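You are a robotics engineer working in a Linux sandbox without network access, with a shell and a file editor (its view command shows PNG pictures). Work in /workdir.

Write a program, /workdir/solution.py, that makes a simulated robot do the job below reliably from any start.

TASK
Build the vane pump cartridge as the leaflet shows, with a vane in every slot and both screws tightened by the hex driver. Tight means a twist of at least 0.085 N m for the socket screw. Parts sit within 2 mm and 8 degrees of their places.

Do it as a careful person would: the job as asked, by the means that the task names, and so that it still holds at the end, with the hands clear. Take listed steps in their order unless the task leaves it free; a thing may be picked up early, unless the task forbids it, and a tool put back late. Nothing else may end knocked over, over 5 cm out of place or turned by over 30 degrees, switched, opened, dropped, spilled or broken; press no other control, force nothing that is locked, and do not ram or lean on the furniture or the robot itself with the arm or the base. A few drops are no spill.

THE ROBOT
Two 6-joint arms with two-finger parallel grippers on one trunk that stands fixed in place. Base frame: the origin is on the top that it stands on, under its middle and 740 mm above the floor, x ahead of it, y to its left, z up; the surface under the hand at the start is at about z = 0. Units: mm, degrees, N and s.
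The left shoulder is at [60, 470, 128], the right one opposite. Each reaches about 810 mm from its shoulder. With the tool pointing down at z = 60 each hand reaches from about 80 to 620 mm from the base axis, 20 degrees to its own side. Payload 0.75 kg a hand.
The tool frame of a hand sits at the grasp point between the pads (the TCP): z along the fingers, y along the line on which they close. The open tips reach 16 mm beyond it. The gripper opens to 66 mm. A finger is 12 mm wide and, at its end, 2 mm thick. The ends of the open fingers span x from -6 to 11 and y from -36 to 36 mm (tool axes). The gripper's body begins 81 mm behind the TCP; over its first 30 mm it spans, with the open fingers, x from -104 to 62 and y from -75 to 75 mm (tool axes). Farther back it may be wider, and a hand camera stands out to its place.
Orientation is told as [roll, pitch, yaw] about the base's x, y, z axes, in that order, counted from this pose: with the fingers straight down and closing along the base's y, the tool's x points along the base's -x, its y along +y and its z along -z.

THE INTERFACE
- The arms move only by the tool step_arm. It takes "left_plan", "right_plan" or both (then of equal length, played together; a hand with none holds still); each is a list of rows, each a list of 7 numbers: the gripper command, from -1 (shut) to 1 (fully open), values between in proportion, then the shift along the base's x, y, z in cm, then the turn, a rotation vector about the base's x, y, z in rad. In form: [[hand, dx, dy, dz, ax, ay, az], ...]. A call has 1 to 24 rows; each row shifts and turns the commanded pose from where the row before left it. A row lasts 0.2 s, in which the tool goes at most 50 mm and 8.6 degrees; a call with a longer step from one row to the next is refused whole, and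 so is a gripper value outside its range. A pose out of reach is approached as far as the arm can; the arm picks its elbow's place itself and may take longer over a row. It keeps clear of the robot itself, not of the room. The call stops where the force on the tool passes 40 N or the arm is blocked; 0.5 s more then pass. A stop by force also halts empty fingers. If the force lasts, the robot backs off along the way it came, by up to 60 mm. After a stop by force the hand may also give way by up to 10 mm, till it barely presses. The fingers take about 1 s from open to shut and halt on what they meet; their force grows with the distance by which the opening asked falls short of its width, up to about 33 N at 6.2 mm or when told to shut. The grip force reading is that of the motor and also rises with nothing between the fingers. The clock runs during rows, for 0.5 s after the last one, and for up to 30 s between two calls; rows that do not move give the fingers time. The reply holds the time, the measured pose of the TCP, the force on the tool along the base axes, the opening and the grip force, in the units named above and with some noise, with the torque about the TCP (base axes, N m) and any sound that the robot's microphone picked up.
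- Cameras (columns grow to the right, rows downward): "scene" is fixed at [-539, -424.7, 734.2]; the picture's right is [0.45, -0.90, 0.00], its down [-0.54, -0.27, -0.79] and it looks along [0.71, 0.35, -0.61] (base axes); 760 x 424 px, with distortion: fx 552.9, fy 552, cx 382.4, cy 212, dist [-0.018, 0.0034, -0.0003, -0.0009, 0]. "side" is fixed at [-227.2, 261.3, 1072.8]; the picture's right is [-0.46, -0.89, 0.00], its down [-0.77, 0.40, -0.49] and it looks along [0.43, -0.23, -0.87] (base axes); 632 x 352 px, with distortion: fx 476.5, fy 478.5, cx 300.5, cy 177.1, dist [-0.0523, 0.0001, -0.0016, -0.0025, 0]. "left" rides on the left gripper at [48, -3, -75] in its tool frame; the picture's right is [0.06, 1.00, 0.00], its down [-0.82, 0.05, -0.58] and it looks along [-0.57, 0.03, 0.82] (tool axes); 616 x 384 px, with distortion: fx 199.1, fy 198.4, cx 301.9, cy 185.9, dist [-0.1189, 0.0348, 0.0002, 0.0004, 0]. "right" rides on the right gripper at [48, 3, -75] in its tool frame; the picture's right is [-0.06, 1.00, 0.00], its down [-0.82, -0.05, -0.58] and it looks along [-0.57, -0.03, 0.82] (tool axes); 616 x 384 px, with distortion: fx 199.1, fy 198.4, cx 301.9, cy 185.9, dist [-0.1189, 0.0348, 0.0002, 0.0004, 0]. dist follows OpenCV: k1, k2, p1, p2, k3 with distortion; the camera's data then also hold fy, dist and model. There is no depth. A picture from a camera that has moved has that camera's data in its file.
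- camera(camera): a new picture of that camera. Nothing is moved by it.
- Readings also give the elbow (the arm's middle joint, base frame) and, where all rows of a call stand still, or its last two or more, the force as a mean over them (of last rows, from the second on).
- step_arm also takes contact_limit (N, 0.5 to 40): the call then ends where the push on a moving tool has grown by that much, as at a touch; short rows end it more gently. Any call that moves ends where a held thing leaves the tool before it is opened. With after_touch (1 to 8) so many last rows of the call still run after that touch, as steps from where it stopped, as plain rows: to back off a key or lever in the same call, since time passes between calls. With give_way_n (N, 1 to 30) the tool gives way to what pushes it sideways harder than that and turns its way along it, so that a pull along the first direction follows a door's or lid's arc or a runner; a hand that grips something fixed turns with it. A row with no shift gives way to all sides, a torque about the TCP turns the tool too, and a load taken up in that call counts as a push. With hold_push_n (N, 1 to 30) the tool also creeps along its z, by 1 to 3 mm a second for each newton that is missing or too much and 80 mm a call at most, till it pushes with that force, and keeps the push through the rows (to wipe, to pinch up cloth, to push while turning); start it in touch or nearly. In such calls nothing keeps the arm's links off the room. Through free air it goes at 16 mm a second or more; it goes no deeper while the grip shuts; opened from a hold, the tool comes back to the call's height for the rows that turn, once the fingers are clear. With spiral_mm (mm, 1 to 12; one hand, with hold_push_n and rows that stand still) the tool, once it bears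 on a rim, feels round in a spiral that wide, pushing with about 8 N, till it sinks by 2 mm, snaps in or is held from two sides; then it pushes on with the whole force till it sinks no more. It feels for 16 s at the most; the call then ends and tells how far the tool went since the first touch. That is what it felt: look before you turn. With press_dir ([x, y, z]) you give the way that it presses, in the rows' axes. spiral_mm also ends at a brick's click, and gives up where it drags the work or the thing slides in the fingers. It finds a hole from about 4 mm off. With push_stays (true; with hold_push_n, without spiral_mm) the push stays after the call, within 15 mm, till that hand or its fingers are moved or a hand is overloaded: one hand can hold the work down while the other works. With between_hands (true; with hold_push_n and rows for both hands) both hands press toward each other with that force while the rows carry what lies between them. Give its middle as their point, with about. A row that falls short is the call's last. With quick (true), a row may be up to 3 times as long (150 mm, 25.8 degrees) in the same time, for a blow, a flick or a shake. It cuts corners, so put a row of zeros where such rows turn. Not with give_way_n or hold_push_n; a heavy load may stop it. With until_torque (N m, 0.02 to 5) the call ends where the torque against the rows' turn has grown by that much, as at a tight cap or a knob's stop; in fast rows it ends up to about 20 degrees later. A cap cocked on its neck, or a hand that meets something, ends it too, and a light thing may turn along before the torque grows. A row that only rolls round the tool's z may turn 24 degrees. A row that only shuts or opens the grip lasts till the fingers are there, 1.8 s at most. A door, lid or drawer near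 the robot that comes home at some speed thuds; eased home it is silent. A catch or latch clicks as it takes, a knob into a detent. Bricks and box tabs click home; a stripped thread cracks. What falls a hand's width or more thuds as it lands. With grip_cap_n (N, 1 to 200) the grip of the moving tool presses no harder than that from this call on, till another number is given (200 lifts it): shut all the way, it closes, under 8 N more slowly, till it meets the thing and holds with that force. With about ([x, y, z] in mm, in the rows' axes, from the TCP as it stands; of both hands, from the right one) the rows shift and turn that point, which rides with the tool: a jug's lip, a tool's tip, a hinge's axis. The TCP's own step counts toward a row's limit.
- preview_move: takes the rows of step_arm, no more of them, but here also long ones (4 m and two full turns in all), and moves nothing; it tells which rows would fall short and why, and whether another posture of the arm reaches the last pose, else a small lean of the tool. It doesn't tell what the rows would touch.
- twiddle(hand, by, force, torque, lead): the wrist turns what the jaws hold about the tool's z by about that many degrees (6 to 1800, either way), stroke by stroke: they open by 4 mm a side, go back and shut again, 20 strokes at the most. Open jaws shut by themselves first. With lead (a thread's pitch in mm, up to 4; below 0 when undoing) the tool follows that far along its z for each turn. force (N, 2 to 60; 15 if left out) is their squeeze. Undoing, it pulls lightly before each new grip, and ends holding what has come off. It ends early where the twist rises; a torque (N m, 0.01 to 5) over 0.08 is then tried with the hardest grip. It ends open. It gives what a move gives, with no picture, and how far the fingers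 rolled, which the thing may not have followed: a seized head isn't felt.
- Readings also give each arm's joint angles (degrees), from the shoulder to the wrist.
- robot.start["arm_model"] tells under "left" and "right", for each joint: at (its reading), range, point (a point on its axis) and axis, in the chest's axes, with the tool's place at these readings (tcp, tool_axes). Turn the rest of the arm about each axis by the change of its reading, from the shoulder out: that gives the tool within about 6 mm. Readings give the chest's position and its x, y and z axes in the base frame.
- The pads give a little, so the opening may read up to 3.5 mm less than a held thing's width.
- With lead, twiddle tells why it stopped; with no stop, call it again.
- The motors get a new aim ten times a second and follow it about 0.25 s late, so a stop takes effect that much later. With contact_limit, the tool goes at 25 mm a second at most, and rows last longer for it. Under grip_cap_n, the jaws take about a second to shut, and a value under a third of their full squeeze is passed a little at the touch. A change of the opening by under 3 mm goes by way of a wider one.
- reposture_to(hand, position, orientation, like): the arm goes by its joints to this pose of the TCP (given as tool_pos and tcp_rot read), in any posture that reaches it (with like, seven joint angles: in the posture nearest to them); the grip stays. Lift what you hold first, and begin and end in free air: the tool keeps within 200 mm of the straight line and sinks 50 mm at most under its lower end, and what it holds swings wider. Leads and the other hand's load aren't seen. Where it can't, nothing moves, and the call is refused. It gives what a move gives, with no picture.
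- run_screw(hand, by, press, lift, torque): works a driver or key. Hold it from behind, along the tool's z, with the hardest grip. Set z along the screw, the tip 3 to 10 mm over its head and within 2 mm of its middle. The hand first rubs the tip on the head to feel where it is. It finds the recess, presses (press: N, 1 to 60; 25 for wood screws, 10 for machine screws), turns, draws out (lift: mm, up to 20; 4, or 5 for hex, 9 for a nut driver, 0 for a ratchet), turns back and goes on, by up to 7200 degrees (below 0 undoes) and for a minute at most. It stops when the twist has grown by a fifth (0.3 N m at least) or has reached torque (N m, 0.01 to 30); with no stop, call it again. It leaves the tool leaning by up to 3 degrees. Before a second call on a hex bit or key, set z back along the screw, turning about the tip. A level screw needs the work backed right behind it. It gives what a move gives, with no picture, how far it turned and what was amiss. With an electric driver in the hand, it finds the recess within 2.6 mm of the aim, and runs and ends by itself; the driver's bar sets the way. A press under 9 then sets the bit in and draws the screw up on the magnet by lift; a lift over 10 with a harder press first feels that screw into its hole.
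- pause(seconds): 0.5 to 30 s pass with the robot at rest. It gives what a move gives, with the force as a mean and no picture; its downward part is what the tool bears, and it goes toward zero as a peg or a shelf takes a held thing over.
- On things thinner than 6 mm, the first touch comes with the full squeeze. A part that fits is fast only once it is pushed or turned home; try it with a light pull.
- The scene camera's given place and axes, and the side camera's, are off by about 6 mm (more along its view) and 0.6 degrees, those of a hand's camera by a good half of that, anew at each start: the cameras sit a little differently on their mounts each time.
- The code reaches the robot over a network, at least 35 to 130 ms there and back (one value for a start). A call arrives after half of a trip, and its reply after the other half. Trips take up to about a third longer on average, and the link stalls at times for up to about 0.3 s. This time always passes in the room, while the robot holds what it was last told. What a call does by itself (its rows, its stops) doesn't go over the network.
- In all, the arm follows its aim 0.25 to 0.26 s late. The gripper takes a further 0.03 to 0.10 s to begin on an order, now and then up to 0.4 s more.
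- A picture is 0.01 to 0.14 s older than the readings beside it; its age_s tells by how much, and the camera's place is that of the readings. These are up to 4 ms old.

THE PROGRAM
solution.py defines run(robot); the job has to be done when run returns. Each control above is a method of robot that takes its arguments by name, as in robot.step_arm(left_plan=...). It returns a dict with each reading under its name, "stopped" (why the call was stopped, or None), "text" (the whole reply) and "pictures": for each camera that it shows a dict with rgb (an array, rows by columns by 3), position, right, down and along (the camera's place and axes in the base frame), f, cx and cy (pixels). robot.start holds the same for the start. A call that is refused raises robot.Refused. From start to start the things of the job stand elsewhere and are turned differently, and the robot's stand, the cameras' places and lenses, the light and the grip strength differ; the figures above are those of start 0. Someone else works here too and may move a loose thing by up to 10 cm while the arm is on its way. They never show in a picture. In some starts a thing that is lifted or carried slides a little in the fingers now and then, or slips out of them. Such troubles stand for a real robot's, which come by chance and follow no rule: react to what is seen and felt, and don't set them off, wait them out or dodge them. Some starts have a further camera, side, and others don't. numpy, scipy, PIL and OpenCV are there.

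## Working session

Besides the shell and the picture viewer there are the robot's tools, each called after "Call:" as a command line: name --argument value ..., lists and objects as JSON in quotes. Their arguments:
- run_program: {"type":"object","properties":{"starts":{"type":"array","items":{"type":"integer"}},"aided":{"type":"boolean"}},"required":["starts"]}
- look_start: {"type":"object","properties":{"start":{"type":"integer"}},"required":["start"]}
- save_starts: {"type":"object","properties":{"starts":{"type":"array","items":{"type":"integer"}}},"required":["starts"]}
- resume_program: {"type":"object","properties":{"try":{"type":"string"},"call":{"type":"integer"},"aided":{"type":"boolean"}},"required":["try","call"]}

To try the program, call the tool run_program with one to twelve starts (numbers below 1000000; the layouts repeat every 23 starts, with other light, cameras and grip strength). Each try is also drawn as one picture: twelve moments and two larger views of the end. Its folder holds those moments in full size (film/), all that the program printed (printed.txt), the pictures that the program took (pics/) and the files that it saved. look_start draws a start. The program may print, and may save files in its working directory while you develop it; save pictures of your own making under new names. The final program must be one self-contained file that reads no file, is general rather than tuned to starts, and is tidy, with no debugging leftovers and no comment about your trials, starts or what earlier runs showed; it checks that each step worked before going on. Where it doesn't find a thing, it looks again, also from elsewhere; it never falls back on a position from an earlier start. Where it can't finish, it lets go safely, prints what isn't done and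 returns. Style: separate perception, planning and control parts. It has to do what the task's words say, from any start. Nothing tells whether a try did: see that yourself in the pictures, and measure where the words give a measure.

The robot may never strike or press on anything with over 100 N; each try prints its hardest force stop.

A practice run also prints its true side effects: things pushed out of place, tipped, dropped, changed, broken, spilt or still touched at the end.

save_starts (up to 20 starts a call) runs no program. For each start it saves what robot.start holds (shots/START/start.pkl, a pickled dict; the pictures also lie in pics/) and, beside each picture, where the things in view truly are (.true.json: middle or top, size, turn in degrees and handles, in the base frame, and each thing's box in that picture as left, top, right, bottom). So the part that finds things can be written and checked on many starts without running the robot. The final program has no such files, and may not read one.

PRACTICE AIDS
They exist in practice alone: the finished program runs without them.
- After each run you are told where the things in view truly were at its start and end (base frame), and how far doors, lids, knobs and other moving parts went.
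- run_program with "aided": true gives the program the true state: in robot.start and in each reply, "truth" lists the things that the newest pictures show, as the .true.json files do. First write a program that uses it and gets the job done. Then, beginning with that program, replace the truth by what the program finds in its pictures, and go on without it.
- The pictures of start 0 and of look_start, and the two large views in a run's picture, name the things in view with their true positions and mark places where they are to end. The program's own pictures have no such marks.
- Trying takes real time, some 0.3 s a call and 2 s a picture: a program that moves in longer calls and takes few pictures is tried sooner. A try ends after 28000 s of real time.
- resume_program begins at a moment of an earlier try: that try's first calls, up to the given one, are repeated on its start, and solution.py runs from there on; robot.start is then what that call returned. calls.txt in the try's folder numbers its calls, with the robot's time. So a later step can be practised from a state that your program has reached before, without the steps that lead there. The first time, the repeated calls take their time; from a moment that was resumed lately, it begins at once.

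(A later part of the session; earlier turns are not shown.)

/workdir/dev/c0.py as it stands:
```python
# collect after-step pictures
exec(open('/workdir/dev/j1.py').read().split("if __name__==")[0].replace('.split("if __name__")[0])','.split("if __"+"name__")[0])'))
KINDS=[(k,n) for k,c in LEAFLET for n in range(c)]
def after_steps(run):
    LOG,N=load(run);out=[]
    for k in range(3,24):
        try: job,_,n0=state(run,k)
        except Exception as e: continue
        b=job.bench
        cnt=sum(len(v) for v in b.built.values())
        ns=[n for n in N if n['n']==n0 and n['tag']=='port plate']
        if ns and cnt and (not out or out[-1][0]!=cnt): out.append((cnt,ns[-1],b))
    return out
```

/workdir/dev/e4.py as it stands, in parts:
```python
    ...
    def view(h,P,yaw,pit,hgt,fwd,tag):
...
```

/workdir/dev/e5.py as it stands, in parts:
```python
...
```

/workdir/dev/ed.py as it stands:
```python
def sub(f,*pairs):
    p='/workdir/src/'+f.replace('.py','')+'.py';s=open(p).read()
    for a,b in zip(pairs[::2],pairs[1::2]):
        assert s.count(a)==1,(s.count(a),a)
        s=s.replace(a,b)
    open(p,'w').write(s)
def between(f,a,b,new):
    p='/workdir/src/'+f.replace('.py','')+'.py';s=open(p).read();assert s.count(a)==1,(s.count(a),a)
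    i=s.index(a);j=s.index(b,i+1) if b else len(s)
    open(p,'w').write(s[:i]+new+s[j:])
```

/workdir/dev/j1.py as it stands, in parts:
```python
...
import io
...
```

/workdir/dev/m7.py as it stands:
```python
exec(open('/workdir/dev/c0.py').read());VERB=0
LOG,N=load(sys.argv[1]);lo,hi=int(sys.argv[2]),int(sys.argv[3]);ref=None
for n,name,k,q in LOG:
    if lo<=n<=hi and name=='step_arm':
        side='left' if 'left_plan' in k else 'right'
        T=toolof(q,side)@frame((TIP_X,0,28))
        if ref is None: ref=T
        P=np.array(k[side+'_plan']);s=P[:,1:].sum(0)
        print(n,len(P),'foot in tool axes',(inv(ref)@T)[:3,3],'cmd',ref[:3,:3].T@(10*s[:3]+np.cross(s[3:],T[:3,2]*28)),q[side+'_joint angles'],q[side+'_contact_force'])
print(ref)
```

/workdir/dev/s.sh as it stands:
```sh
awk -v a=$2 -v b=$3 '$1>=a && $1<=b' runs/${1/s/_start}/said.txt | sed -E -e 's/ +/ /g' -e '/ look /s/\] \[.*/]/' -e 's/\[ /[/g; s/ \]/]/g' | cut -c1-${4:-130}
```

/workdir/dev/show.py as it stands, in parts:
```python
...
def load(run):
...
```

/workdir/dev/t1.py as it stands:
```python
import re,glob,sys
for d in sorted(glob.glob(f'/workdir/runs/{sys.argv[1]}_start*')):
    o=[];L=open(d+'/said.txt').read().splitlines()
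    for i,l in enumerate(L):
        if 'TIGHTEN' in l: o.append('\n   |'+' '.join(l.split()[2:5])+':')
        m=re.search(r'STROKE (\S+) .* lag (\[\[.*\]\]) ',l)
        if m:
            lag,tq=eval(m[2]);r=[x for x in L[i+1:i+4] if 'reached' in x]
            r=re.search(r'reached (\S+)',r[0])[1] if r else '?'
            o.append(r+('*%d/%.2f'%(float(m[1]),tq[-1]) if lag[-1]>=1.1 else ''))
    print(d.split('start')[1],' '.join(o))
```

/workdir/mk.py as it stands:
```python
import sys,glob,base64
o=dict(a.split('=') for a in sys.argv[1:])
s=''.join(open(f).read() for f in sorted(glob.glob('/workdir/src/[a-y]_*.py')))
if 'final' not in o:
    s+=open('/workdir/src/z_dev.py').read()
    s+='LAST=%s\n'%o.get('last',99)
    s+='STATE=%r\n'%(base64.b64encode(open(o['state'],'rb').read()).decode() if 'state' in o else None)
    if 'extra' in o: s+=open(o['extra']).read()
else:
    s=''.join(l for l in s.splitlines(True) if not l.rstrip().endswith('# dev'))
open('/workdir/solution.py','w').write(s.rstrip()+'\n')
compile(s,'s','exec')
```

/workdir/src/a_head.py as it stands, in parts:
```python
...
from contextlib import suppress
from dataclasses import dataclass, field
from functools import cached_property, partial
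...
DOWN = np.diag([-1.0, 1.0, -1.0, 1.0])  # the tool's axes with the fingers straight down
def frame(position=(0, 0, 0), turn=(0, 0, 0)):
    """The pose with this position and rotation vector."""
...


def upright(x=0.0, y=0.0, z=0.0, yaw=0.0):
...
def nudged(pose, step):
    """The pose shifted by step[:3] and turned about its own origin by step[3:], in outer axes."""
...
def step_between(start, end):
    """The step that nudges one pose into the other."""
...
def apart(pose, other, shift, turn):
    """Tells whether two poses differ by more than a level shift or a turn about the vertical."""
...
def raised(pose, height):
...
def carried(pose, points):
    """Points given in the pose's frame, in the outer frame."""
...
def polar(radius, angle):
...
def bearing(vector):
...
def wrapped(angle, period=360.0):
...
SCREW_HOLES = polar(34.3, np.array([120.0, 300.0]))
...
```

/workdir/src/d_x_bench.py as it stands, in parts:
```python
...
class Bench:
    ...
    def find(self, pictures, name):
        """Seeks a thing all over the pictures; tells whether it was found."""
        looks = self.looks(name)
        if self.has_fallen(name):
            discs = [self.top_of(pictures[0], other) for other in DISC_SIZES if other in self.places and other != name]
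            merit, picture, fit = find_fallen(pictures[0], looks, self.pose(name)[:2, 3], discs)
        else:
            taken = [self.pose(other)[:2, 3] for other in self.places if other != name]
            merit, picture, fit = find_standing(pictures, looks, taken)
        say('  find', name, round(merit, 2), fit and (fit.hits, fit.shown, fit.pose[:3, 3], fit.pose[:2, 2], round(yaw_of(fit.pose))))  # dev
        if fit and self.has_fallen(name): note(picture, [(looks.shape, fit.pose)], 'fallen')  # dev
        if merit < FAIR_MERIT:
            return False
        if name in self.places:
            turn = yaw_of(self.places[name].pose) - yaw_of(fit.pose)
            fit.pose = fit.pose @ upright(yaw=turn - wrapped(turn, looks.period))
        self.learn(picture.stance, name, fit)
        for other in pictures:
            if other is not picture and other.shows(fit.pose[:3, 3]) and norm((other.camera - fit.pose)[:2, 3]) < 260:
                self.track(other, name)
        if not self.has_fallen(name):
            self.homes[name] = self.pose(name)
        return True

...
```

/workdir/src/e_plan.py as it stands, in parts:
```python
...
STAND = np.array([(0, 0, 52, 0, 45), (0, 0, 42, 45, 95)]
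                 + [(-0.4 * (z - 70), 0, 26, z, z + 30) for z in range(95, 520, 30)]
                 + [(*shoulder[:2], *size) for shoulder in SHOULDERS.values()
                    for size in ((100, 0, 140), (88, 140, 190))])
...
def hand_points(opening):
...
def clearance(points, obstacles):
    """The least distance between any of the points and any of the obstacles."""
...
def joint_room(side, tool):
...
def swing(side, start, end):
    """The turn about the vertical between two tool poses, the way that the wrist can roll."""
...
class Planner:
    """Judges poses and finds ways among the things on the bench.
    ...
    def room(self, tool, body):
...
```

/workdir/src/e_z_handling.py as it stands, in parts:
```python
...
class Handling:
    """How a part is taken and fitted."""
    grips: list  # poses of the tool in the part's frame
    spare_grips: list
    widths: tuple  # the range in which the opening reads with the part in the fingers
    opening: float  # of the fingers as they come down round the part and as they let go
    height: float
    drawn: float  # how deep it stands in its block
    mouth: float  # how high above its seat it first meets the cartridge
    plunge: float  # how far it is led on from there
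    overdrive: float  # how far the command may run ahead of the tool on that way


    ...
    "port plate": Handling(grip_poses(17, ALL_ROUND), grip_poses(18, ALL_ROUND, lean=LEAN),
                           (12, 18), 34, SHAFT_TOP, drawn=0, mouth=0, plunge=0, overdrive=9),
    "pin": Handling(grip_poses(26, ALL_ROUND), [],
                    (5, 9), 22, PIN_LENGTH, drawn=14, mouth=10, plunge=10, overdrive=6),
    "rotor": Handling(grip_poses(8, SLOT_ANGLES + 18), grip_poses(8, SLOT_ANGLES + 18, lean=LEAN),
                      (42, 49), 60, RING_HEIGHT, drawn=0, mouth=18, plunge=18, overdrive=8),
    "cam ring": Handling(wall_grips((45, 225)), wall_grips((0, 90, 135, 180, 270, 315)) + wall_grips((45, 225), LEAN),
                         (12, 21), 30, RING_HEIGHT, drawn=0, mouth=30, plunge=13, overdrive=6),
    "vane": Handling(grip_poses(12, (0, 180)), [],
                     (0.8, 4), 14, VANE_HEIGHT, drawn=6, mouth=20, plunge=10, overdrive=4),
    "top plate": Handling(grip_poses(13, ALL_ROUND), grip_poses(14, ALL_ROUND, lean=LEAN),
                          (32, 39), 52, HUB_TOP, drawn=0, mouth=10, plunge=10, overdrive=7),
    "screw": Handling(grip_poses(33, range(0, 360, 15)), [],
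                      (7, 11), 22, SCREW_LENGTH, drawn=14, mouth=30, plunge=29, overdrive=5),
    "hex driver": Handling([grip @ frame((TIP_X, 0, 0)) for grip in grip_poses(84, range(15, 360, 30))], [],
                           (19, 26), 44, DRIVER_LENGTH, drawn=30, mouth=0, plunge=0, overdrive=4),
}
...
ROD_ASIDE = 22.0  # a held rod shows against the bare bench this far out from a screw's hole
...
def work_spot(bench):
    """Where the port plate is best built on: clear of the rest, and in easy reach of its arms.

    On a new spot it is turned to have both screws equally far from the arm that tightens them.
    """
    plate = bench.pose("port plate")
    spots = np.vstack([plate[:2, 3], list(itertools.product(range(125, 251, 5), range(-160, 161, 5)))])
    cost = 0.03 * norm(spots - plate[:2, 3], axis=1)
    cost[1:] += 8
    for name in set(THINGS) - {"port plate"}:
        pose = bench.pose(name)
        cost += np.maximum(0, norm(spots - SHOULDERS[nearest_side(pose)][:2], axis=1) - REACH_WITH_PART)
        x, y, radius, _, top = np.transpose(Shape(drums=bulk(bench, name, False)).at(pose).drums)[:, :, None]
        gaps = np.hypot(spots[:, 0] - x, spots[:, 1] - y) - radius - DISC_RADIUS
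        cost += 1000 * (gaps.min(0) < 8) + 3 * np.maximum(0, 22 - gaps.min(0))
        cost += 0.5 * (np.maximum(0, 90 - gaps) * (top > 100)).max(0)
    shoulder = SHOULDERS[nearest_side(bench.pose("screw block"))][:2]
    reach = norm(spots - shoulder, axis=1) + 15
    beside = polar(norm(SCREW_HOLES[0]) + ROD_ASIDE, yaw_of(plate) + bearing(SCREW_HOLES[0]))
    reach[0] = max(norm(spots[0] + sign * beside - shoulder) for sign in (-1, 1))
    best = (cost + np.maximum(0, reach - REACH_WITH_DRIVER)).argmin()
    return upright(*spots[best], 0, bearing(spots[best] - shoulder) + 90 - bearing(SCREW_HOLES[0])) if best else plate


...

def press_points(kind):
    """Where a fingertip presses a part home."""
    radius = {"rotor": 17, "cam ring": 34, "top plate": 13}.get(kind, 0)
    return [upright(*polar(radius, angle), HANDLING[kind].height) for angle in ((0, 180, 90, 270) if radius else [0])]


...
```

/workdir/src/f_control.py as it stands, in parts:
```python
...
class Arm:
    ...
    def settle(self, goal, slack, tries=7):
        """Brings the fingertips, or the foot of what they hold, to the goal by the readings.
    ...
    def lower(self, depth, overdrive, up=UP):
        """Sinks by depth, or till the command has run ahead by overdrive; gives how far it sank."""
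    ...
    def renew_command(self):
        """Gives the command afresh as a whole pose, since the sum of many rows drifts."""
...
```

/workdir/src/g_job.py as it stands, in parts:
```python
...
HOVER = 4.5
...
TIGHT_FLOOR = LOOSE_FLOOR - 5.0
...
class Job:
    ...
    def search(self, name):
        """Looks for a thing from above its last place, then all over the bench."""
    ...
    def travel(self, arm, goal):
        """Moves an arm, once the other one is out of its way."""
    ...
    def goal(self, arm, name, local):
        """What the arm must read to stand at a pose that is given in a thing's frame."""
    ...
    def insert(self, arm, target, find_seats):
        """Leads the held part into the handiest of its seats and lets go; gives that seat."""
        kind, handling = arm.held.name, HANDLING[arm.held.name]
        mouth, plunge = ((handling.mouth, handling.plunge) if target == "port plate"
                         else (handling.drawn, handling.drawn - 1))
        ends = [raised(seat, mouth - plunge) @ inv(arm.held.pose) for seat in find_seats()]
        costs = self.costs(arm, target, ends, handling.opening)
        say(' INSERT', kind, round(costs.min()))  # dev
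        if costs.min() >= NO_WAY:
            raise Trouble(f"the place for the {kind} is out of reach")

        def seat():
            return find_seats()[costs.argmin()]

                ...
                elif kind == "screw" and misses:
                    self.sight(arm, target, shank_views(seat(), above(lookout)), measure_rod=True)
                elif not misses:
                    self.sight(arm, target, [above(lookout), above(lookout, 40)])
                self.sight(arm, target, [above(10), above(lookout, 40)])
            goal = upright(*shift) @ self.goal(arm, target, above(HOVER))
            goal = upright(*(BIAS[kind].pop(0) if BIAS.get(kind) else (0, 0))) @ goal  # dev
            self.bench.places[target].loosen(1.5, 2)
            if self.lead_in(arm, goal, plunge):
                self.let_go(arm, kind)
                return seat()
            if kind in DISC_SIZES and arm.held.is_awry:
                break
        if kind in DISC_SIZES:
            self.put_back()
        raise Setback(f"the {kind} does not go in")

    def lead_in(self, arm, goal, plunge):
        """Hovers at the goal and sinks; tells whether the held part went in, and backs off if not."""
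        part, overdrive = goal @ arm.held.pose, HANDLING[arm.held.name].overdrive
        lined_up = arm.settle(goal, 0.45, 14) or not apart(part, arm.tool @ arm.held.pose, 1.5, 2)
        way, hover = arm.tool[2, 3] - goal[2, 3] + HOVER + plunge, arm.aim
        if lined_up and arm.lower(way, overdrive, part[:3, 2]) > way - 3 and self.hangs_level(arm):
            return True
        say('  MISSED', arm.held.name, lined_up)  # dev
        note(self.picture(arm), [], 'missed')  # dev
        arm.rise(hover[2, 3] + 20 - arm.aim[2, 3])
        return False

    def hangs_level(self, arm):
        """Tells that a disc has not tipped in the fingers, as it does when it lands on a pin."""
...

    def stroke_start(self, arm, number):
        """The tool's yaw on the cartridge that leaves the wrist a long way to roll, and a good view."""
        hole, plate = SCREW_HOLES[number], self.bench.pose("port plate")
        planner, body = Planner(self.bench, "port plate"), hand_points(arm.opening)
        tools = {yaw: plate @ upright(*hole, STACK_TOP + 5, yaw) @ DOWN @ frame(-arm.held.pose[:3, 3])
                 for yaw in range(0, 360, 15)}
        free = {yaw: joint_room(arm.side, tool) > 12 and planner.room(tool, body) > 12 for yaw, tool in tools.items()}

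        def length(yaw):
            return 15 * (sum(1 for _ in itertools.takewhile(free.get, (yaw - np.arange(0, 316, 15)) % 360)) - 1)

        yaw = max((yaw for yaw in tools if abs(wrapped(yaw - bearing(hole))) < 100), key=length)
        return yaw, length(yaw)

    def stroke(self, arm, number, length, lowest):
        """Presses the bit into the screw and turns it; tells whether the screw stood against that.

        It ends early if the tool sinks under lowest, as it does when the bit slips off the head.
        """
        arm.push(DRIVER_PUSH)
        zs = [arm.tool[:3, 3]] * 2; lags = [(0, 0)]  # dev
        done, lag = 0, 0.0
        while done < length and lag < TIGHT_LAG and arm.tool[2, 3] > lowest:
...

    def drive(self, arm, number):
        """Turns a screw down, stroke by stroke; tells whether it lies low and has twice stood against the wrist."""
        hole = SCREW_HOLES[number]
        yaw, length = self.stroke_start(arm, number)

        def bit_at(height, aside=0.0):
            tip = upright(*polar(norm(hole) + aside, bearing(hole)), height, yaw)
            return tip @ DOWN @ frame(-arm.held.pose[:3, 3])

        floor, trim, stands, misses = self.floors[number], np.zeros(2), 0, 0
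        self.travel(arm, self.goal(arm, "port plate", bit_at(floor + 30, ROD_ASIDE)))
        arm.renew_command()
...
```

View /workdir/v/a.png

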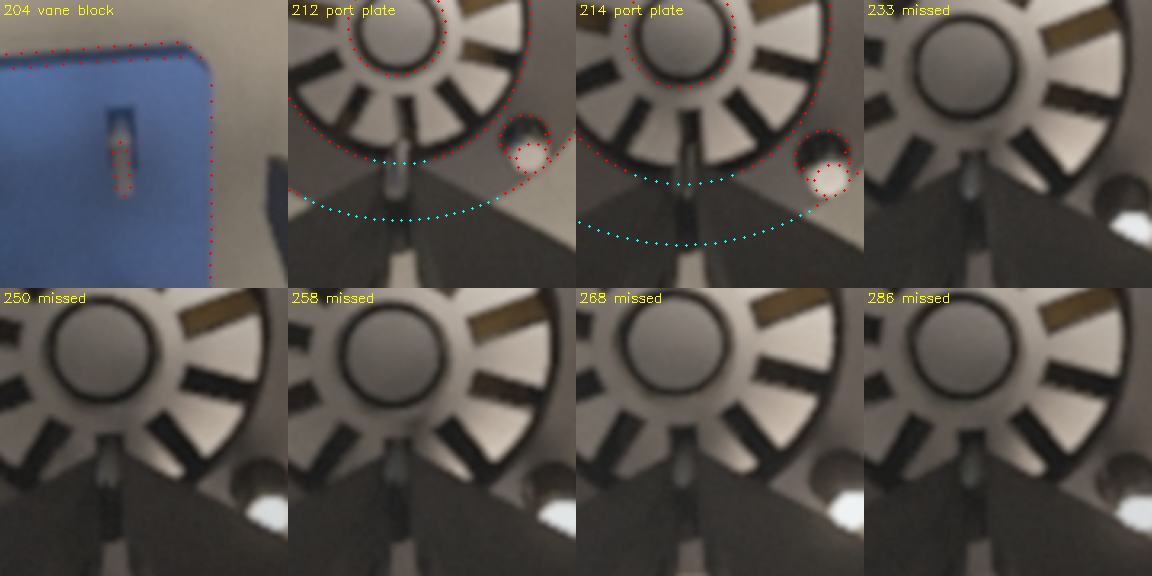

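```bash
cd /workdir && grep -l preview_move dev/*.py dev/*/*.py 2>/dev/null; bash dev/s.sh 039s79 545 568 250; python3 dev/m7.py 039s79 556 568 | cut -c1-200; grep -h "robot's body" runs/03[1259]*/said.txt | cut -c1-8,70-260; grep -l "robot's body" runs/0*/said.txt; grep -h " spot" runs/039*/said.txt runs/035*/said.txt
```

```text
dev/e5.py
dev/x7.py
 546 settled 1 [0.22 0.6 -0.88 0.03 0.18 0.08]
 547 look screw block 166 201 [-0.25 -1.14 0.81 -0.3 0.38 0.15]
 548 settled 1 [-0.49 -1.29 1.52 0.1 0.18 0.24]
 549 look screw block 166 200 [-0.1 -0.09 -0.16 0.13 0.23 -0.04]
 550 settled 1 [-0. 1.08 -0.12 -0.04 -0.02 0.18]
 552 settled 2 [0.05 -0.17 -0.91 -0.04 -0.09 -0.29]
 553 gripped 22.1 25.6 [-0.32 0.07 0.01 -0.13 0.23 0.29]
 561 !! {'right hand out of reach, approached as far as the arm can': "row 1 (row 1: the arm would meet the robot's body; short by 0.0 mm and 14.0 degrees)"}
 561 SETBACK the right wrist was stopped
 567 !! {'right hand out of reach, approached as far as the arm can': "row 1 (row 1: the arm would meet the robot's body; short by 0.0 mm and 14.0 degrees)"}
 567 SETBACK the right wrist was stopped
556 23 foot in tool axes [0. 0. 0.] cmd [  69.26 -117.59   33.64] [89.4, 31.2, 0.0, 55.2, 1.4, 94.1, -155.4] [0.1, 20.6, 3.8]
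558 1 foot in tool axes [-3.53 -1.56 -2.09] cmd [-0.12 -0.26  0.  ] [89.9, 30.9, 0.0, 55.2, 1.2, 94.6, -141.7] [0.7, 14.4, 0.4]
559 1 foot in tool axes [-3.59 -1.02 -2.29] cmd [-0.12 -0.25  0.  ] [89.9, 30.9, 0.0, 55.2, 1.2, 94.5, -127.6] [0.4, 10.3, -3.0]
560 1 foot in tool axes [-3.18  1.18 -2.94] cmd [-0.11 -0.24  0.  ] [89.7, 30.8, 0.0, 55.2, 1.3, 94.5, -115.5] [1.2, 13.5, 0.1]
561 1 foot in tool axes [-3.2   1.19 -3.14] cmd [-0.11 -0.24  0.  ] [89.7, 30.8, 0.0, 55.2, 1.3, 94.5, -115.1] [1.1, 10.5, -1.9]
562 18 foot in tool axes [ -3.81  -8.04 -22.77] cmd [ -1.29  -2.87 -18.62] [89.9, 30.0, 0.0, 52.7, 2.4, 96.0, -154.2] [-0.9, 24.2, 5.2]
564 1 foot in tool axes [ -2.69  -2.2  -11.36] cmd [-0.08 -0.13  0.  ] [90.0, 30.0, 0.0, 54.9, 1.0, 94.4, -141.4] [-0.1, 11.9, 4.6]
565 1 foot in tool axes [ -3.64  -1.57 -10.13] cmd [-0.07 -0.14  0.  ] [90.0, 30.0, 0.0, 55.2, 1.1, 94.3, -127.6] [0.2, -0.5, -1.0]
566 1 foot in tool axes [ -3.93  -0.14 -10.13] cmd [-0.07 -0.17  0.  ] [89.9, 30.0, 0.0, 55.2, 1.2, 94.4, -114.1] [-0.5, -4.6, -4.0]
567 1 foot in tool axes [ -3.94  -0.14 -10.23] cmd [-0.07 -0.16  0.  ] [89.9, 30.0, 0.0, 55.1, 1.2, 94.5, -114.0] [-0.3, -3.4, -3.6]
568 17 foot in tool axes [ -3.2   -5.27 -14.3 ] cmd [ -0.54  -1.55 -11.55] [89.7, 30.1, 0.0, 54.2, 2.2, 95.0, -154.8] [0.0, 23.7, 5.8]
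[[  0.43   0.9   -0.02  60.95]
 [  0.9   -0.43  -0.01  36.96]
 [ -0.02  -0.02  -1.   145.25]
 [  0.     0.     0.     1.  ]]
  58    ': "row 4 (row 4: the arm would meet the robot's body; short by 5.0 mm and 0.0 degrees)"}
  60    ': "row 1 (row 1: the arm would meet the robot's body; short by 4.0 mm and 0.0 degrees)"}
  61    ': "row 4 (row 4: the arm would meet the robot's body; short by 4.0 mm and 0.0 degrees)"}
  63    ': "row 1 (row 1: the arm would meet the robot's body; short by 4.0 mm and 0.0 degrees)"}
 534    n': "row 1 (row 1: the arm would meet the robot's body; short by 0.0 mm and 14.0 degrees)"}
 552    n': "row 1 (row 1: the arm would meet the robot's body; short by 0.0 mm and 14.0 degrees)"}
 558    n': "row 1 (row 1: the arm would meet the robot's body; short by 0.0 mm and 11.0 degrees)"}
 564    n': "row 1 (row 1: the arm would meet the robot's body; short by 0.0 mm and 11.0 degrees)"}
 561    n': "row 1 (row 1: the arm would meet the robot's body; short by 0.0 mm and 14.0 degrees)"}
 567    n': "row 1 (row 1: the arm would meet the robot's body; short by 0.0 mm and 14.0 degrees)"}
 573    n': "row 1 (row 1: the arm would meet the robot's body; short by 1.0 mm and 14.0 degrees)"}
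 579    n': "row 1 (row 1: the arm would meet the robot's body; short by 0.0 mm and 14.0 degrees)"}
 585    n': "row 1 (row 1: the arm would meet the robot's body; short by 0.0 mm and 14.0 degrees)"}
 591    n': "row 1 (row 1: the arm would meet the robot's body; short by 0.0 mm and 14.0 degrees)"}
 597    n': "row 1 (row 1: the arm would meet the robot's body; short by 0.0 mm and 14.0 degrees)"}
 603    n': "row 1 (row 1: the arm would meet the robot's body; short by 0.0 mm and 14.0 degrees)"}
runs/023_start2/said.txt
runs/023_start3/said.txt
runs/023_start6/said.txt
runs/027_start4/said.txt
runs/031_start41/said.txt
runs/032_start41/said.txt
runs/035_start43/said.txt
runs/035_start66/said.txt
runs/039_start79/said.txt
  31  spot [130.8   36.83] [130.  25.]
  31  spot [182.08  25.24] [182.08  25.24]
  31  spot [254.06 171.73] [140.  20.]
  31  spot [151.74  13.69] [151.74  13.69]
  31  spot [107.75  32.82] [125.  25.]
  32  spot [ 203.97 -115.34] [130. -60.]
  31  spot [221.19 -28.27] [220. -30.]
  31  spot [139.74   8.26] [139.74   8.26]
  31  spot [174.41 -11.11] [174.41 -11.11]
  32  spot [183.81  37.32] [180.  15.]
  31  spot [115.95  35.99] [125.  25.]
  31  spot [238.02 -72.41] [215.  -5.]
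  32  spot [108.55  34.71] [125.  25.]
  31  spot [125.09  35.84] [125.  25.]
  31  spot [124.94  43.98] [125.  25.]
  31  spot [153.25  13.56] [153.25  13.56]
  31  spot [237.   -72.65] [215.  -5.]
  31  spot [ 19.87 134.17] [235.  25.]
  32  spot [165.84 -89.88] [160. -55.]
  31  spot [226.74  51.74] [215.   5.]
  31  spot [222.18  70.83] [180.  15.]
  32  spot [127.3   44.36] [125.  25.]
  31  spot [134.7  -80.85] [130. -60.]
  31  spot [144.88 -81.58] [130. -25.]
```

```bash
cd /workdir && cat dev/x7.py; grep -n preview dev/e5.py; for r in "035s43 529 534" "035s66 547 564" "032s41 56 63" "031s41 56 66"; do python3 - $r <<'E'
exec(open('/workdir/dev/c0.py').read());VERB=0
LOG,N=load(sys.argv[1])
for n,name,k,q in LOG:
    if any("robot's body" in str(v) for v in q.values()):
        s='left' if 'left_plan' in k else 'right';print(sys.argv[1],n,s,q[s+'_tool_pos'],q[s+'_tcp_rot'],q[s+'_grip_width'])
E
done; grep -h "== step 20" runs/039_start79/said.txt
```

```text
def EXTRA(job):
    arm=job.arms['right'];out=[]
    arm.follow([upright(250,-300,200)@DOWN])
    def pv(poses,op=30):
        rows=[];cur=arm.sent
        for p in poses:
            s=step_between(cur,p);s[3:]=(0,0,swing('right',cur,p));rows.append(np.r_[2*op/66-1,s[:3]/10,np.radians(s[3:])].tolist());cur=nudged(cur,s)
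        r=REC.r.preview_move(right_plan=rows);return {k:v for k,v in r.items() if k not in('truth','pictures')}
    for b in (90,50,130):
      for rel in range(0,360,30):
        for z in (26,70,110) if b==90 else (26,70):
            P=[upright(*(SHOULDERS['right'][:2]+polar(r,b)),z,b+rel)@DOWN for r in (260,90)]
            if joint_room('right',P[0])>3: out.append(('sh',b,rel,z,P,pv(P)))
    for b in (-90,-45,0):
      for rel in range(0,360,30):
        for z in (26,70):
            P=[upright(*polar(r,b),z,b+rel)@DOWN for r in (170,30)]
            if joint_room('right',P[0])>3 and joint_room('right',P[1])>3: out.append(('po',b,rel,z,P,pv(P)))
    print(out[0][-1],out[3][-1]);print(pv([upright(250,-250,100)@DOWN]))
    pickle.dump(out,open('pv.pkl','wb'))
6:    r=robot.preview_move(right_plan=[[1,-5,0,0,0,0,0],[1,-5,0,0,0,0,0],[1,-5,0,0,0,0,0],[1,15,0,0,0,0,0]]); print({k:v for k,v in r.items()},time.time()-t0)
8:    r=robot.preview_move(right_plan=[[1,1,0,0,0,0,0]]); print(r,time.time()-t0)
035s43 534 right [70.3, 34.8, 169.0] [1.5, 1.9, -153.6] 22.1
035s66 552 right [69.1, 31.9, 165.7] [2.2, 1.6, -153.0] 22.1
035s66 558 right [69.9, 31.1, 174.7] [0.4, 2.5, -158.7] 22.1
035s66 564 right [70.1, 31.4, 174.2] [0.5, 2.3, -158.4] 22.1
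032s41 61 left [35.4, 81.3, 62.3] [6.5, 0.5, -91.8] 22.4
032s41 63 left [35.0, 82.3, 62.4] [6.3, 0.1, -92.0] 22.4
031s41 58 left [36.1, 82.2, 61.6] [6.0, 0.4, -91.8] 22.4
031s41 60 left [35.1, 82.1, 62.9] [5.8, 0.2, -92.0] 22.4
 544 == step 20 tighten screw 1 t 849.2
```

```bash
cd /workdir && cat > dev/x21.py <<'E'
def EXTRA(job):
    import re
    arm=job.arms['right'];out=[]
    job.travel(arm,upright(200,-100,200,-170)@DOWN);arm.renew_command()
    def pv(poses,op=22):
        rows=[];cur=arm.sent
        for p in poses:
            s=step_between(cur,p);s[3:]=(0,0,swing('right',cur,p));rows.append(np.r_[2*op/66-1,s[:3]/10,np.radians(s[3:])].tolist());cur=nudged(cur,s)
        r=REC.r.preview_move(right_plan=rows);return {k:v for k,v in r.items() if k not in('truth','pictures')}
    for z in (125,150,175):
      for y in (-60,-20,30):
        line=[]
        for yaw in (-150,-165,-180,165,150,90,0):
            P=[upright(x,y,z,yaw)@DOWN for x in (160,0)];t=pv(P)['text'];m=re.search(r"row 2: ([^;]*); short by ([\d.]+)",t)
            if not out: print(t)
            out.append(t)
            if m: x=float(m[2]);line.append('%d: x%d room %d'%(yaw,x,clearance(carried(upright(x,y,z,yaw)@DOWN,hand_points(22)),STAND))+('' if 'body' in m[1] else '?'))
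            else: line.append('%d: -'%yaw)
        print(z,y,' | '.join(line))
    pickle.dump(out,open('pv.pkl','wb'))
E
python3 mk.py last=20 state=runs/039_start79/state20.bin extra=dev/x21.py && echo ok
```

```text
ok
```

Call:
resume_program --try "039_start79" --call 544 --aided true

```text
start 79: the program ran to its end; ended at 861 s after 66 calls; force stops 0; side effects: none; picture: runs/040_start79/film.png
truly, at the start (base frame, mm): port plate middle [115.0, 34.0, 16.0], turned 6.0 degrees; cam ring middle [108.0, 177.0, 10.0], turned -120.0 degrees; slotted rotor middle [54.0, 319.0, 10.0], turned -17.0 degrees; top plate middle [248.0, 144.0, 12.0], turned 164.0 degrees; vane middle [52.0, -127.0, 14.0], turned 24.0 degrees; vane middle [66.0, -158.0, 14.0], turned 24.0 degrees; vane middle [80.0, -189.0, 14.0], turned 24.0 degrees; vane middle [93.0, -220.0, 14.0], turned 24.0 degrees; vane middle [107.0, -251.0, 14.0], turned 24.0 degrees; vane middle [90.0, -110.0, 14.0], turned 24.0 degrees; vane middle [104.0, -141.0, 14.0], turned 24.0 degrees; vane middle [118.0, -172.0, 14.0], turned 24.0 degrees; vane middle [132.0, -203.0, 14.0], turned 24.0 degrees; vane middle [146.0, -234.0, 14.0], turned 24.0 degrees; locating pin middle [226.0, -68.0, 24.0], turned -86.0 degrees; locating pin middle [229.0, -105.0, 24.0], turned -86.0 degrees
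truly, at the end (base frame, mm): port plate middle [112.0, 26.0, 16.0], turned 51.0 degrees; cam ring middle [113.0, 26.0, 24.0], turned -130.0 degrees; slotted rotor middle [112.0, 26.0, 24.0], turned 123.0 degrees; top plate middle [112.0, 26.0, 46.0], turned -129.0 degrees; locating pin middle [109.0, 60.0, 24.0], turned 7.0 degrees; locating pin middle [116.0, -8.0, 24.0], turned 124.0 degrees; socket screw middle [79.0, 31.0, 34.0], turned -169.0 degrees; socket screw middle [146.0, 20.0, 34.0], turned -6.0 degrees; hex driver middle [238.0, -238.0, 71.0], turned -86.0 degrees; screw block middle [232.0, -153.0, 17.0], turned -86.0 degrees; vane block middle [99.0, -192.0, 5.0], turned -66.0 degrees; leaflet middle [477.0, 43.0, 133.0], turned -95.0 degrees
done 544 849.2
right hand would fall short: row 2 (row 2: the arm would meet the robot's body; short by 38.0 mm and 0.0 degrees; no clear posture reaches the last pose from here; it does with the tool turned by [26.0, 15.0, 0.0] degrees about the base axes)
125 -60 -150: x38 room -5 | -165: x34 room 1 | -180: x23 room 8 | 165: x74 room 10 | 150: x74 room 10 | 90: - | 0: x21 room 7
125 -20 -150: x39 room 3 | -165: x53 room -2 | -180: x88 room 10 | 165: x88 room 10 | 150: x74 room 5 | 90: x62 room 7 | 0: x41 room -2
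125 30 -150: x78 room 7 | -165: x85 room 10 | -180: x81 room 9 | 165: x32 room 2 | 150: x46 room 4 | 90: x56 room 1 | 0: x25 room -7
150 -60 -150: x29 room -2 | -165: x26 room 5 | -180: x14 room 8 | 165: x66 room 5 | 150: x65 room 6 | 90: - | 0: x13 room 9
150 -20 -150: x30 room 3 | -165: x44 room -2 | -180: x79 room 7 | 165: x80 room 9 | 150: x67 room 5 | 90: x53 room 10 | 0: x32 room 0
150 30 -150: x70 room 5 | -165: x77 room 8 | -180: x74 room 5 | 165: x23 room 2 | 150: x37 room 7 | 90: x47 room 4 | 0: x17 room -8
175 -60 -150: x21 room 0 | -165: x18 room 9 | -180: x5 room 9 | 165: x58 room 9 | 150: x57 room 10 | 90: - | 0: x5 room 11
175 -20 -150: x22 room 7 | -165: x35 room -1 | -180: x70 room 10 | 165: x72 room 13 | 150: x59 room 2 | 90: x45 room 11 | 0: x24 room -4
175 30 -150: x61 room 2 | -165: x68 room 11 | -180: x66 room 6 | 165: x15 room 0 | 150: x30 room 11 | 90: x39 room 8 | 0: x8 room -6
real 16 cpu 0
```

```bash
cd /workdir && cat > /tmp/e3.py <<'E'
exec(open('/workdir/dev/ed.py').read())
sub('e_z_handling','''    overdrive: float  #''','''    caught: float  # how much of that way shows that it has gone in
    overdrive: float  #''',
'SHAFT_TOP, drawn=0, mouth=0, plunge=0,','SHAFT_TOP, drawn=0, mouth=0, plunge=0, caught=0,',
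'PIN_LENGTH, drawn=14, mouth=10, plunge=10,','PIN_LENGTH, drawn=14, mouth=10, plunge=10, caught=5.5,',
'plunge=18,','plunge=18, caught=12,','plunge=13,','plunge=13, caught=10,','mouth=20, plunge=10,','mouth=20, plunge=10, caught=4.5,',
'HUB_TOP, drawn=0, mouth=10, plunge=10,','HUB_TOP, drawn=0, mouth=10, plunge=10, caught=6.5,','plunge=29,','plunge=29, caught=22,',
'drawn=30, mouth=0, plunge=0,','drawn=30, mouth=0, plunge=0, caught=0,',
'''    cost = 0.03 * norm(spots - plate[:2, 3], axis=1)
''','''    cost = 0.03 * norm(spots - plate[:2, 3], axis=1) + 0.1 * np.maximum(0, 150 - spots[:, 0])
''')
sub('g_job','''        mouth, plunge = ((handling.mouth, handling.plunge) if target == "port plate"
                         else (handling.drawn, handling.drawn - 1))
        ends = [raised(seat, mouth - plunge) @''','''        if target != "port plate":
            handling = replace(handling, mouth=handling.drawn, plunge=handling.drawn - 1, caught=0.7 * handling.drawn)
        mouth = handling.mouth
        ends = [raised(seat, mouth - handling.plunge) @''','self.lead_in(arm, goal, plunge)','self.lead_in(arm, goal, handling)')
between('g_job','    def lead_in(','            return True','''    def lead_in(self, arm, goal, handling):
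        """Hovers at the goal and sinks; tells whether the held part went in, and backs off if not."""
        part = goal @ arm.held.pose
        lined_up = arm.settle(goal, 0.45, 14) or not apart(part, arm.tool @ arm.held.pose, 1.5, 2)
        to_mouth, hover = arm.tool[2, 3] - goal[2, 3] + HOVER, arm.aim
        sunk = arm.lower(to_mouth + handling.plunge, handling.overdrive, part[:3, 2]) if lined_up else 0
        if sunk > to_mouth + handling.caught and self.hangs_level(arm):
''')
sub('a_head','import dataclass, field','import dataclass, field, replace')
between('g_job','    def stroke_start(','    def stroke(','''    def stroke_start(self, arm, number):
        """The tool's yaw on the cartridge that leaves the wrist a long way to roll, and a good view."""
        planner, body, yaws = Planner(self.bench, "port plate"), hand_points(arm.opening), range(0, 360, 15)

        def has_room(yaw, height, aside):
            tool = self.goal(arm, "port plate", bit_pose(arm.held.pose, number, yaw, height, aside))
            return joint_room(arm.side, tool) > 10 and planner.room(tool, body) > 18

        free = {yaw: has_room(yaw, TIGHT_FLOOR, 0) for yaw in yaws}

        def length(yaw):
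            return 15 * (sum(1 for _ in itertools.takewhile(free.get, (yaw - np.arange(0, 316, 15)) % 360)) - 1)

        yaw = max((yaw for yaw in yaws if abs(wrapped(yaw - bearing(SCREW_HOLES[number]))) < 100),
                  key=lambda yaw: length(yaw) + 180 * has_room(yaw, TIGHT_FLOOR + 22, ROD_ASIDE))
        return yaw, length(yaw)

''')
between('g_job','''        hole = SCREW_HOLES[number]
        yaw, length''','        floor, trim','''        yaw, length = self.stroke_start(arm, number)

        def bit_at(height, aside=0.0):
            return bit_pose(arm.held.pose, number, yaw, height, aside)

''')
sub('g_job','bit_at(floor + 30, ROD_ASIDE)','bit_at(floor + 30)')
sub('e_z_handling','def press_points(','''def bit_pose(held, number, yaw, height, aside):
    """The upright tool pose, in the port plate's frame, with the bit's tip over a screw or out beside it."""
    hole = SCREW_HOLES[number]
    return upright(*polar(norm(hole) + aside, bearing(hole)), height, yaw) @ DOWN @ frame(-held[:3, 3])


def press_points(''')
E
python3 /tmp/e3.py; python3 dev/lint.py; python3 mk.py state=runs/039_start79/state20.bin && echo ok; python3 dev/t1.py 039 | cut -c1-230
```

```text
unused globals []
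2213 lines
ok
69 
70 
   |0 60 300: 53.3 52.5 51.4 51.2 49.7 49.3 49.4*1860/0.24 49.6*1874/0.33 
   |1 30 270: 53.1 52.0 52.2 51.4 49.9 49.4 49.6 49.8*2036/0.31 49.9*2064/0.29
71 
   |0 210 165: 53.4 55.2 52.8 52.7 52.9 51.8 51.8 51.1 50.2 50.3 49.6 50.2 49.3 49.2*2243/0.24 49.4*2285/0.26 
   |1 0 300: 53.0 52.1 51.5 50.7 50.1 49.4 49.2*1820/0.25 49.5*1848/0.29
72 
   |0 75 315: 53.5 52.1 51.5 50.7 49.5 48.8 49.2*1938/0.23 49.2*1994/0.29 
   |1 30 270: 53.7 54.5 51.3 51.6 51.0 49.8 49.3 49.7*2042/0.26 49.6*2084/0.30
73 
   |0 105 225: 53.3 53.1 51.9 51.7 51.1 50.9 50.5 49.7 49.4 48.7*2250/0.24 48.9*2306/0.28 
   |1 30 165: 53.6 53.6 53.3 52.8 52.9 52.4 52.2 51.5 51.7 54.7 50.6 49.9 50.1 49.7*2269/0.20 50.0*2283/0.34
74 
   |0 210 165: 53.8 53.1 55.7 52.2 52.9 51.8 51.9 51.3 51.3 50.8 50.8 50.2 49.7 49.7*2213/0.30 49.9*2227/0.36 
   |1 15 315: 53.6 52.6 52.2 51.5 50.5 49.4 49.2*1978/0.30 49.2*2006/0.27
75 
   |0 195 315: 53.4 55.2 51.1 49.5 53.3 48.7 48.5*2078/0.20 48.6*2092/0.30 
   |1 30 165: 57.1 53.5 56.5 55.0 52.6 51.5 53.9 51.2 50.8 52.5 50.3 49.7 53.3 49.4*2159/0.20 49.4*2173/0.19
76 
   |0 165 315: 51.9 51.0 51.0 49.9 47.9 47.3 48.1*1944/0.30 48.6*2000/0.30 
   |1 30 195: 56.5 53.3 52.7 52.6 52.2 55.0 50.2 50.4 49.4 50.3 50.1*1992/0.19 49.6*2040/0.26
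77 
   |0 210 135: 54.3 54.5 54.1 53.5 52.9 52.8 52.6 52.6 51.6 52.0 53.9 55.1 51.2 51.0 50.3 50.7*2053/0.23 50.4*2087/0.28 
   |1 30 315: 53.6 56.3 50.6 48.8 45.6 
   |1 30 315: 53.4 48.7 48.1*2067/0.20 49.5*2123/0.21
78 
   |0 195 315: 53.7 52.4 50.4 50.6 49.9 48.3 49.9*1924/0.22 50.1*1966/0.27 
   |1 30 165: 53.5 53.1 53.2 52.9 52.7 52.7 51.7 52.3 54.4 52.1 51.6 50.9 50.8 50.0 49.8 50.1*2537/0.20 49.9*2613/0.35
79 
80 
   |0 210 165: 53.9 54.0 52.7 52.5 52.3 51.3 58.0 51.3 50.9 50.9 53.4 50.5 49.0*2132/0.22 50.0*2174/0.29 
   |1 15 315: 53.2 57.2 52.3 50.8 50.6 50.1 50.0*1992/0.16 50.8*2046/0.29
```

Call:
resume_program --try "039_start79" --call 544 --aided true

```text
start 79: the program ran to its end; ended at 1624 s after 581 calls; force stops 0; side effects: none; picture: runs/041_start79/film.png
truly, at the start (base frame, mm): port plate middle [115.0, 34.0, 16.0], turned 6.0 degrees; cam ring middle [108.0, 177.0, 10.0], turned -120.0 degrees; slotted rotor middle [54.0, 319.0, 10.0], turned -17.0 degrees; top plate middle [248.0, 144.0, 12.0], turned 164.0 degrees; vane middle [52.0, -127.0, 14.0], turned 24.0 degrees; vane middle [66.0, -158.0, 14.0], turned 24.0 degrees; vane middle [80.0, -189.0, 14.0], turned 24.0 degrees; vane middle [93.0, -220.0, 14.0], turned 24.0 degrees; vane middle [107.0, -251.0, 14.0], turned 24.0 degrees; vane middle [90.0, -110.0, 14.0], turned 24.0 degrees; vane middle [104.0, -141.0, 14.0], turned 24.0 degrees; vane middle [118.0, -172.0, 14.0], turned 24.0 degrees; vane middle [132.0, -203.0, 14.0], turned 24.0 degrees; vane middle [146.0, -234.0, 14.0], turned 24.0 degrees; locating pin middle [226.0, -68.0, 24.0], turned -86.0 degrees; locating pin middle [229.0, -105.0, 24.0], turned -86.0 degrees
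truly, at the end (base frame, mm): port plate middle [112.0, 27.0, 16.0], turned 50.0 degrees; cam ring middle [112.0, 27.0, 24.0], turned -130.0 degrees; top plate middle [112.0, 27.0, 46.0], turned -130.0 degrees; socket screw middle [79.0, 32.0, 29.0], turned 170.0 degrees; socket screw middle [146.0, 21.0, 29.0], turned -22.0 degrees; hex driver middle [236.0, -241.0, 71.0], turned 4.0 degrees; lid middle [550.0, -500.0, 153.0], turned -85.0 degrees; penetrating oil can middle [550.0, -500.0, 81.0], turned -85.0 degrees; screw block middle [231.0, -155.0, 17.0], turned -87.0 degrees; vane block middle [99.0, -192.0, 5.0], turned -66.0 degrees
done 1125 1624.1
real 890 cpu 19
```

```bash
cd /workdir && python3 dev/t1.py 041 | cut -c1-230; python3 mk.py && echo ok
```

```text
79 
   |0 105 225: 56.8 55.4 56.2 51.8 51.6 50.7 49.0 50.1 52.3 48.9*2087/0.17 49.9*2101/0.28 
   |1 30 150: 55.4 53.3 52.8 52.0 52.3 51.6 51.7 
   |1 30 150: 51.9 50.9 50.9 53.8 51.1 49.9 50.1 49.1*2216/0.11 49.7*2230/0.29
ok
```

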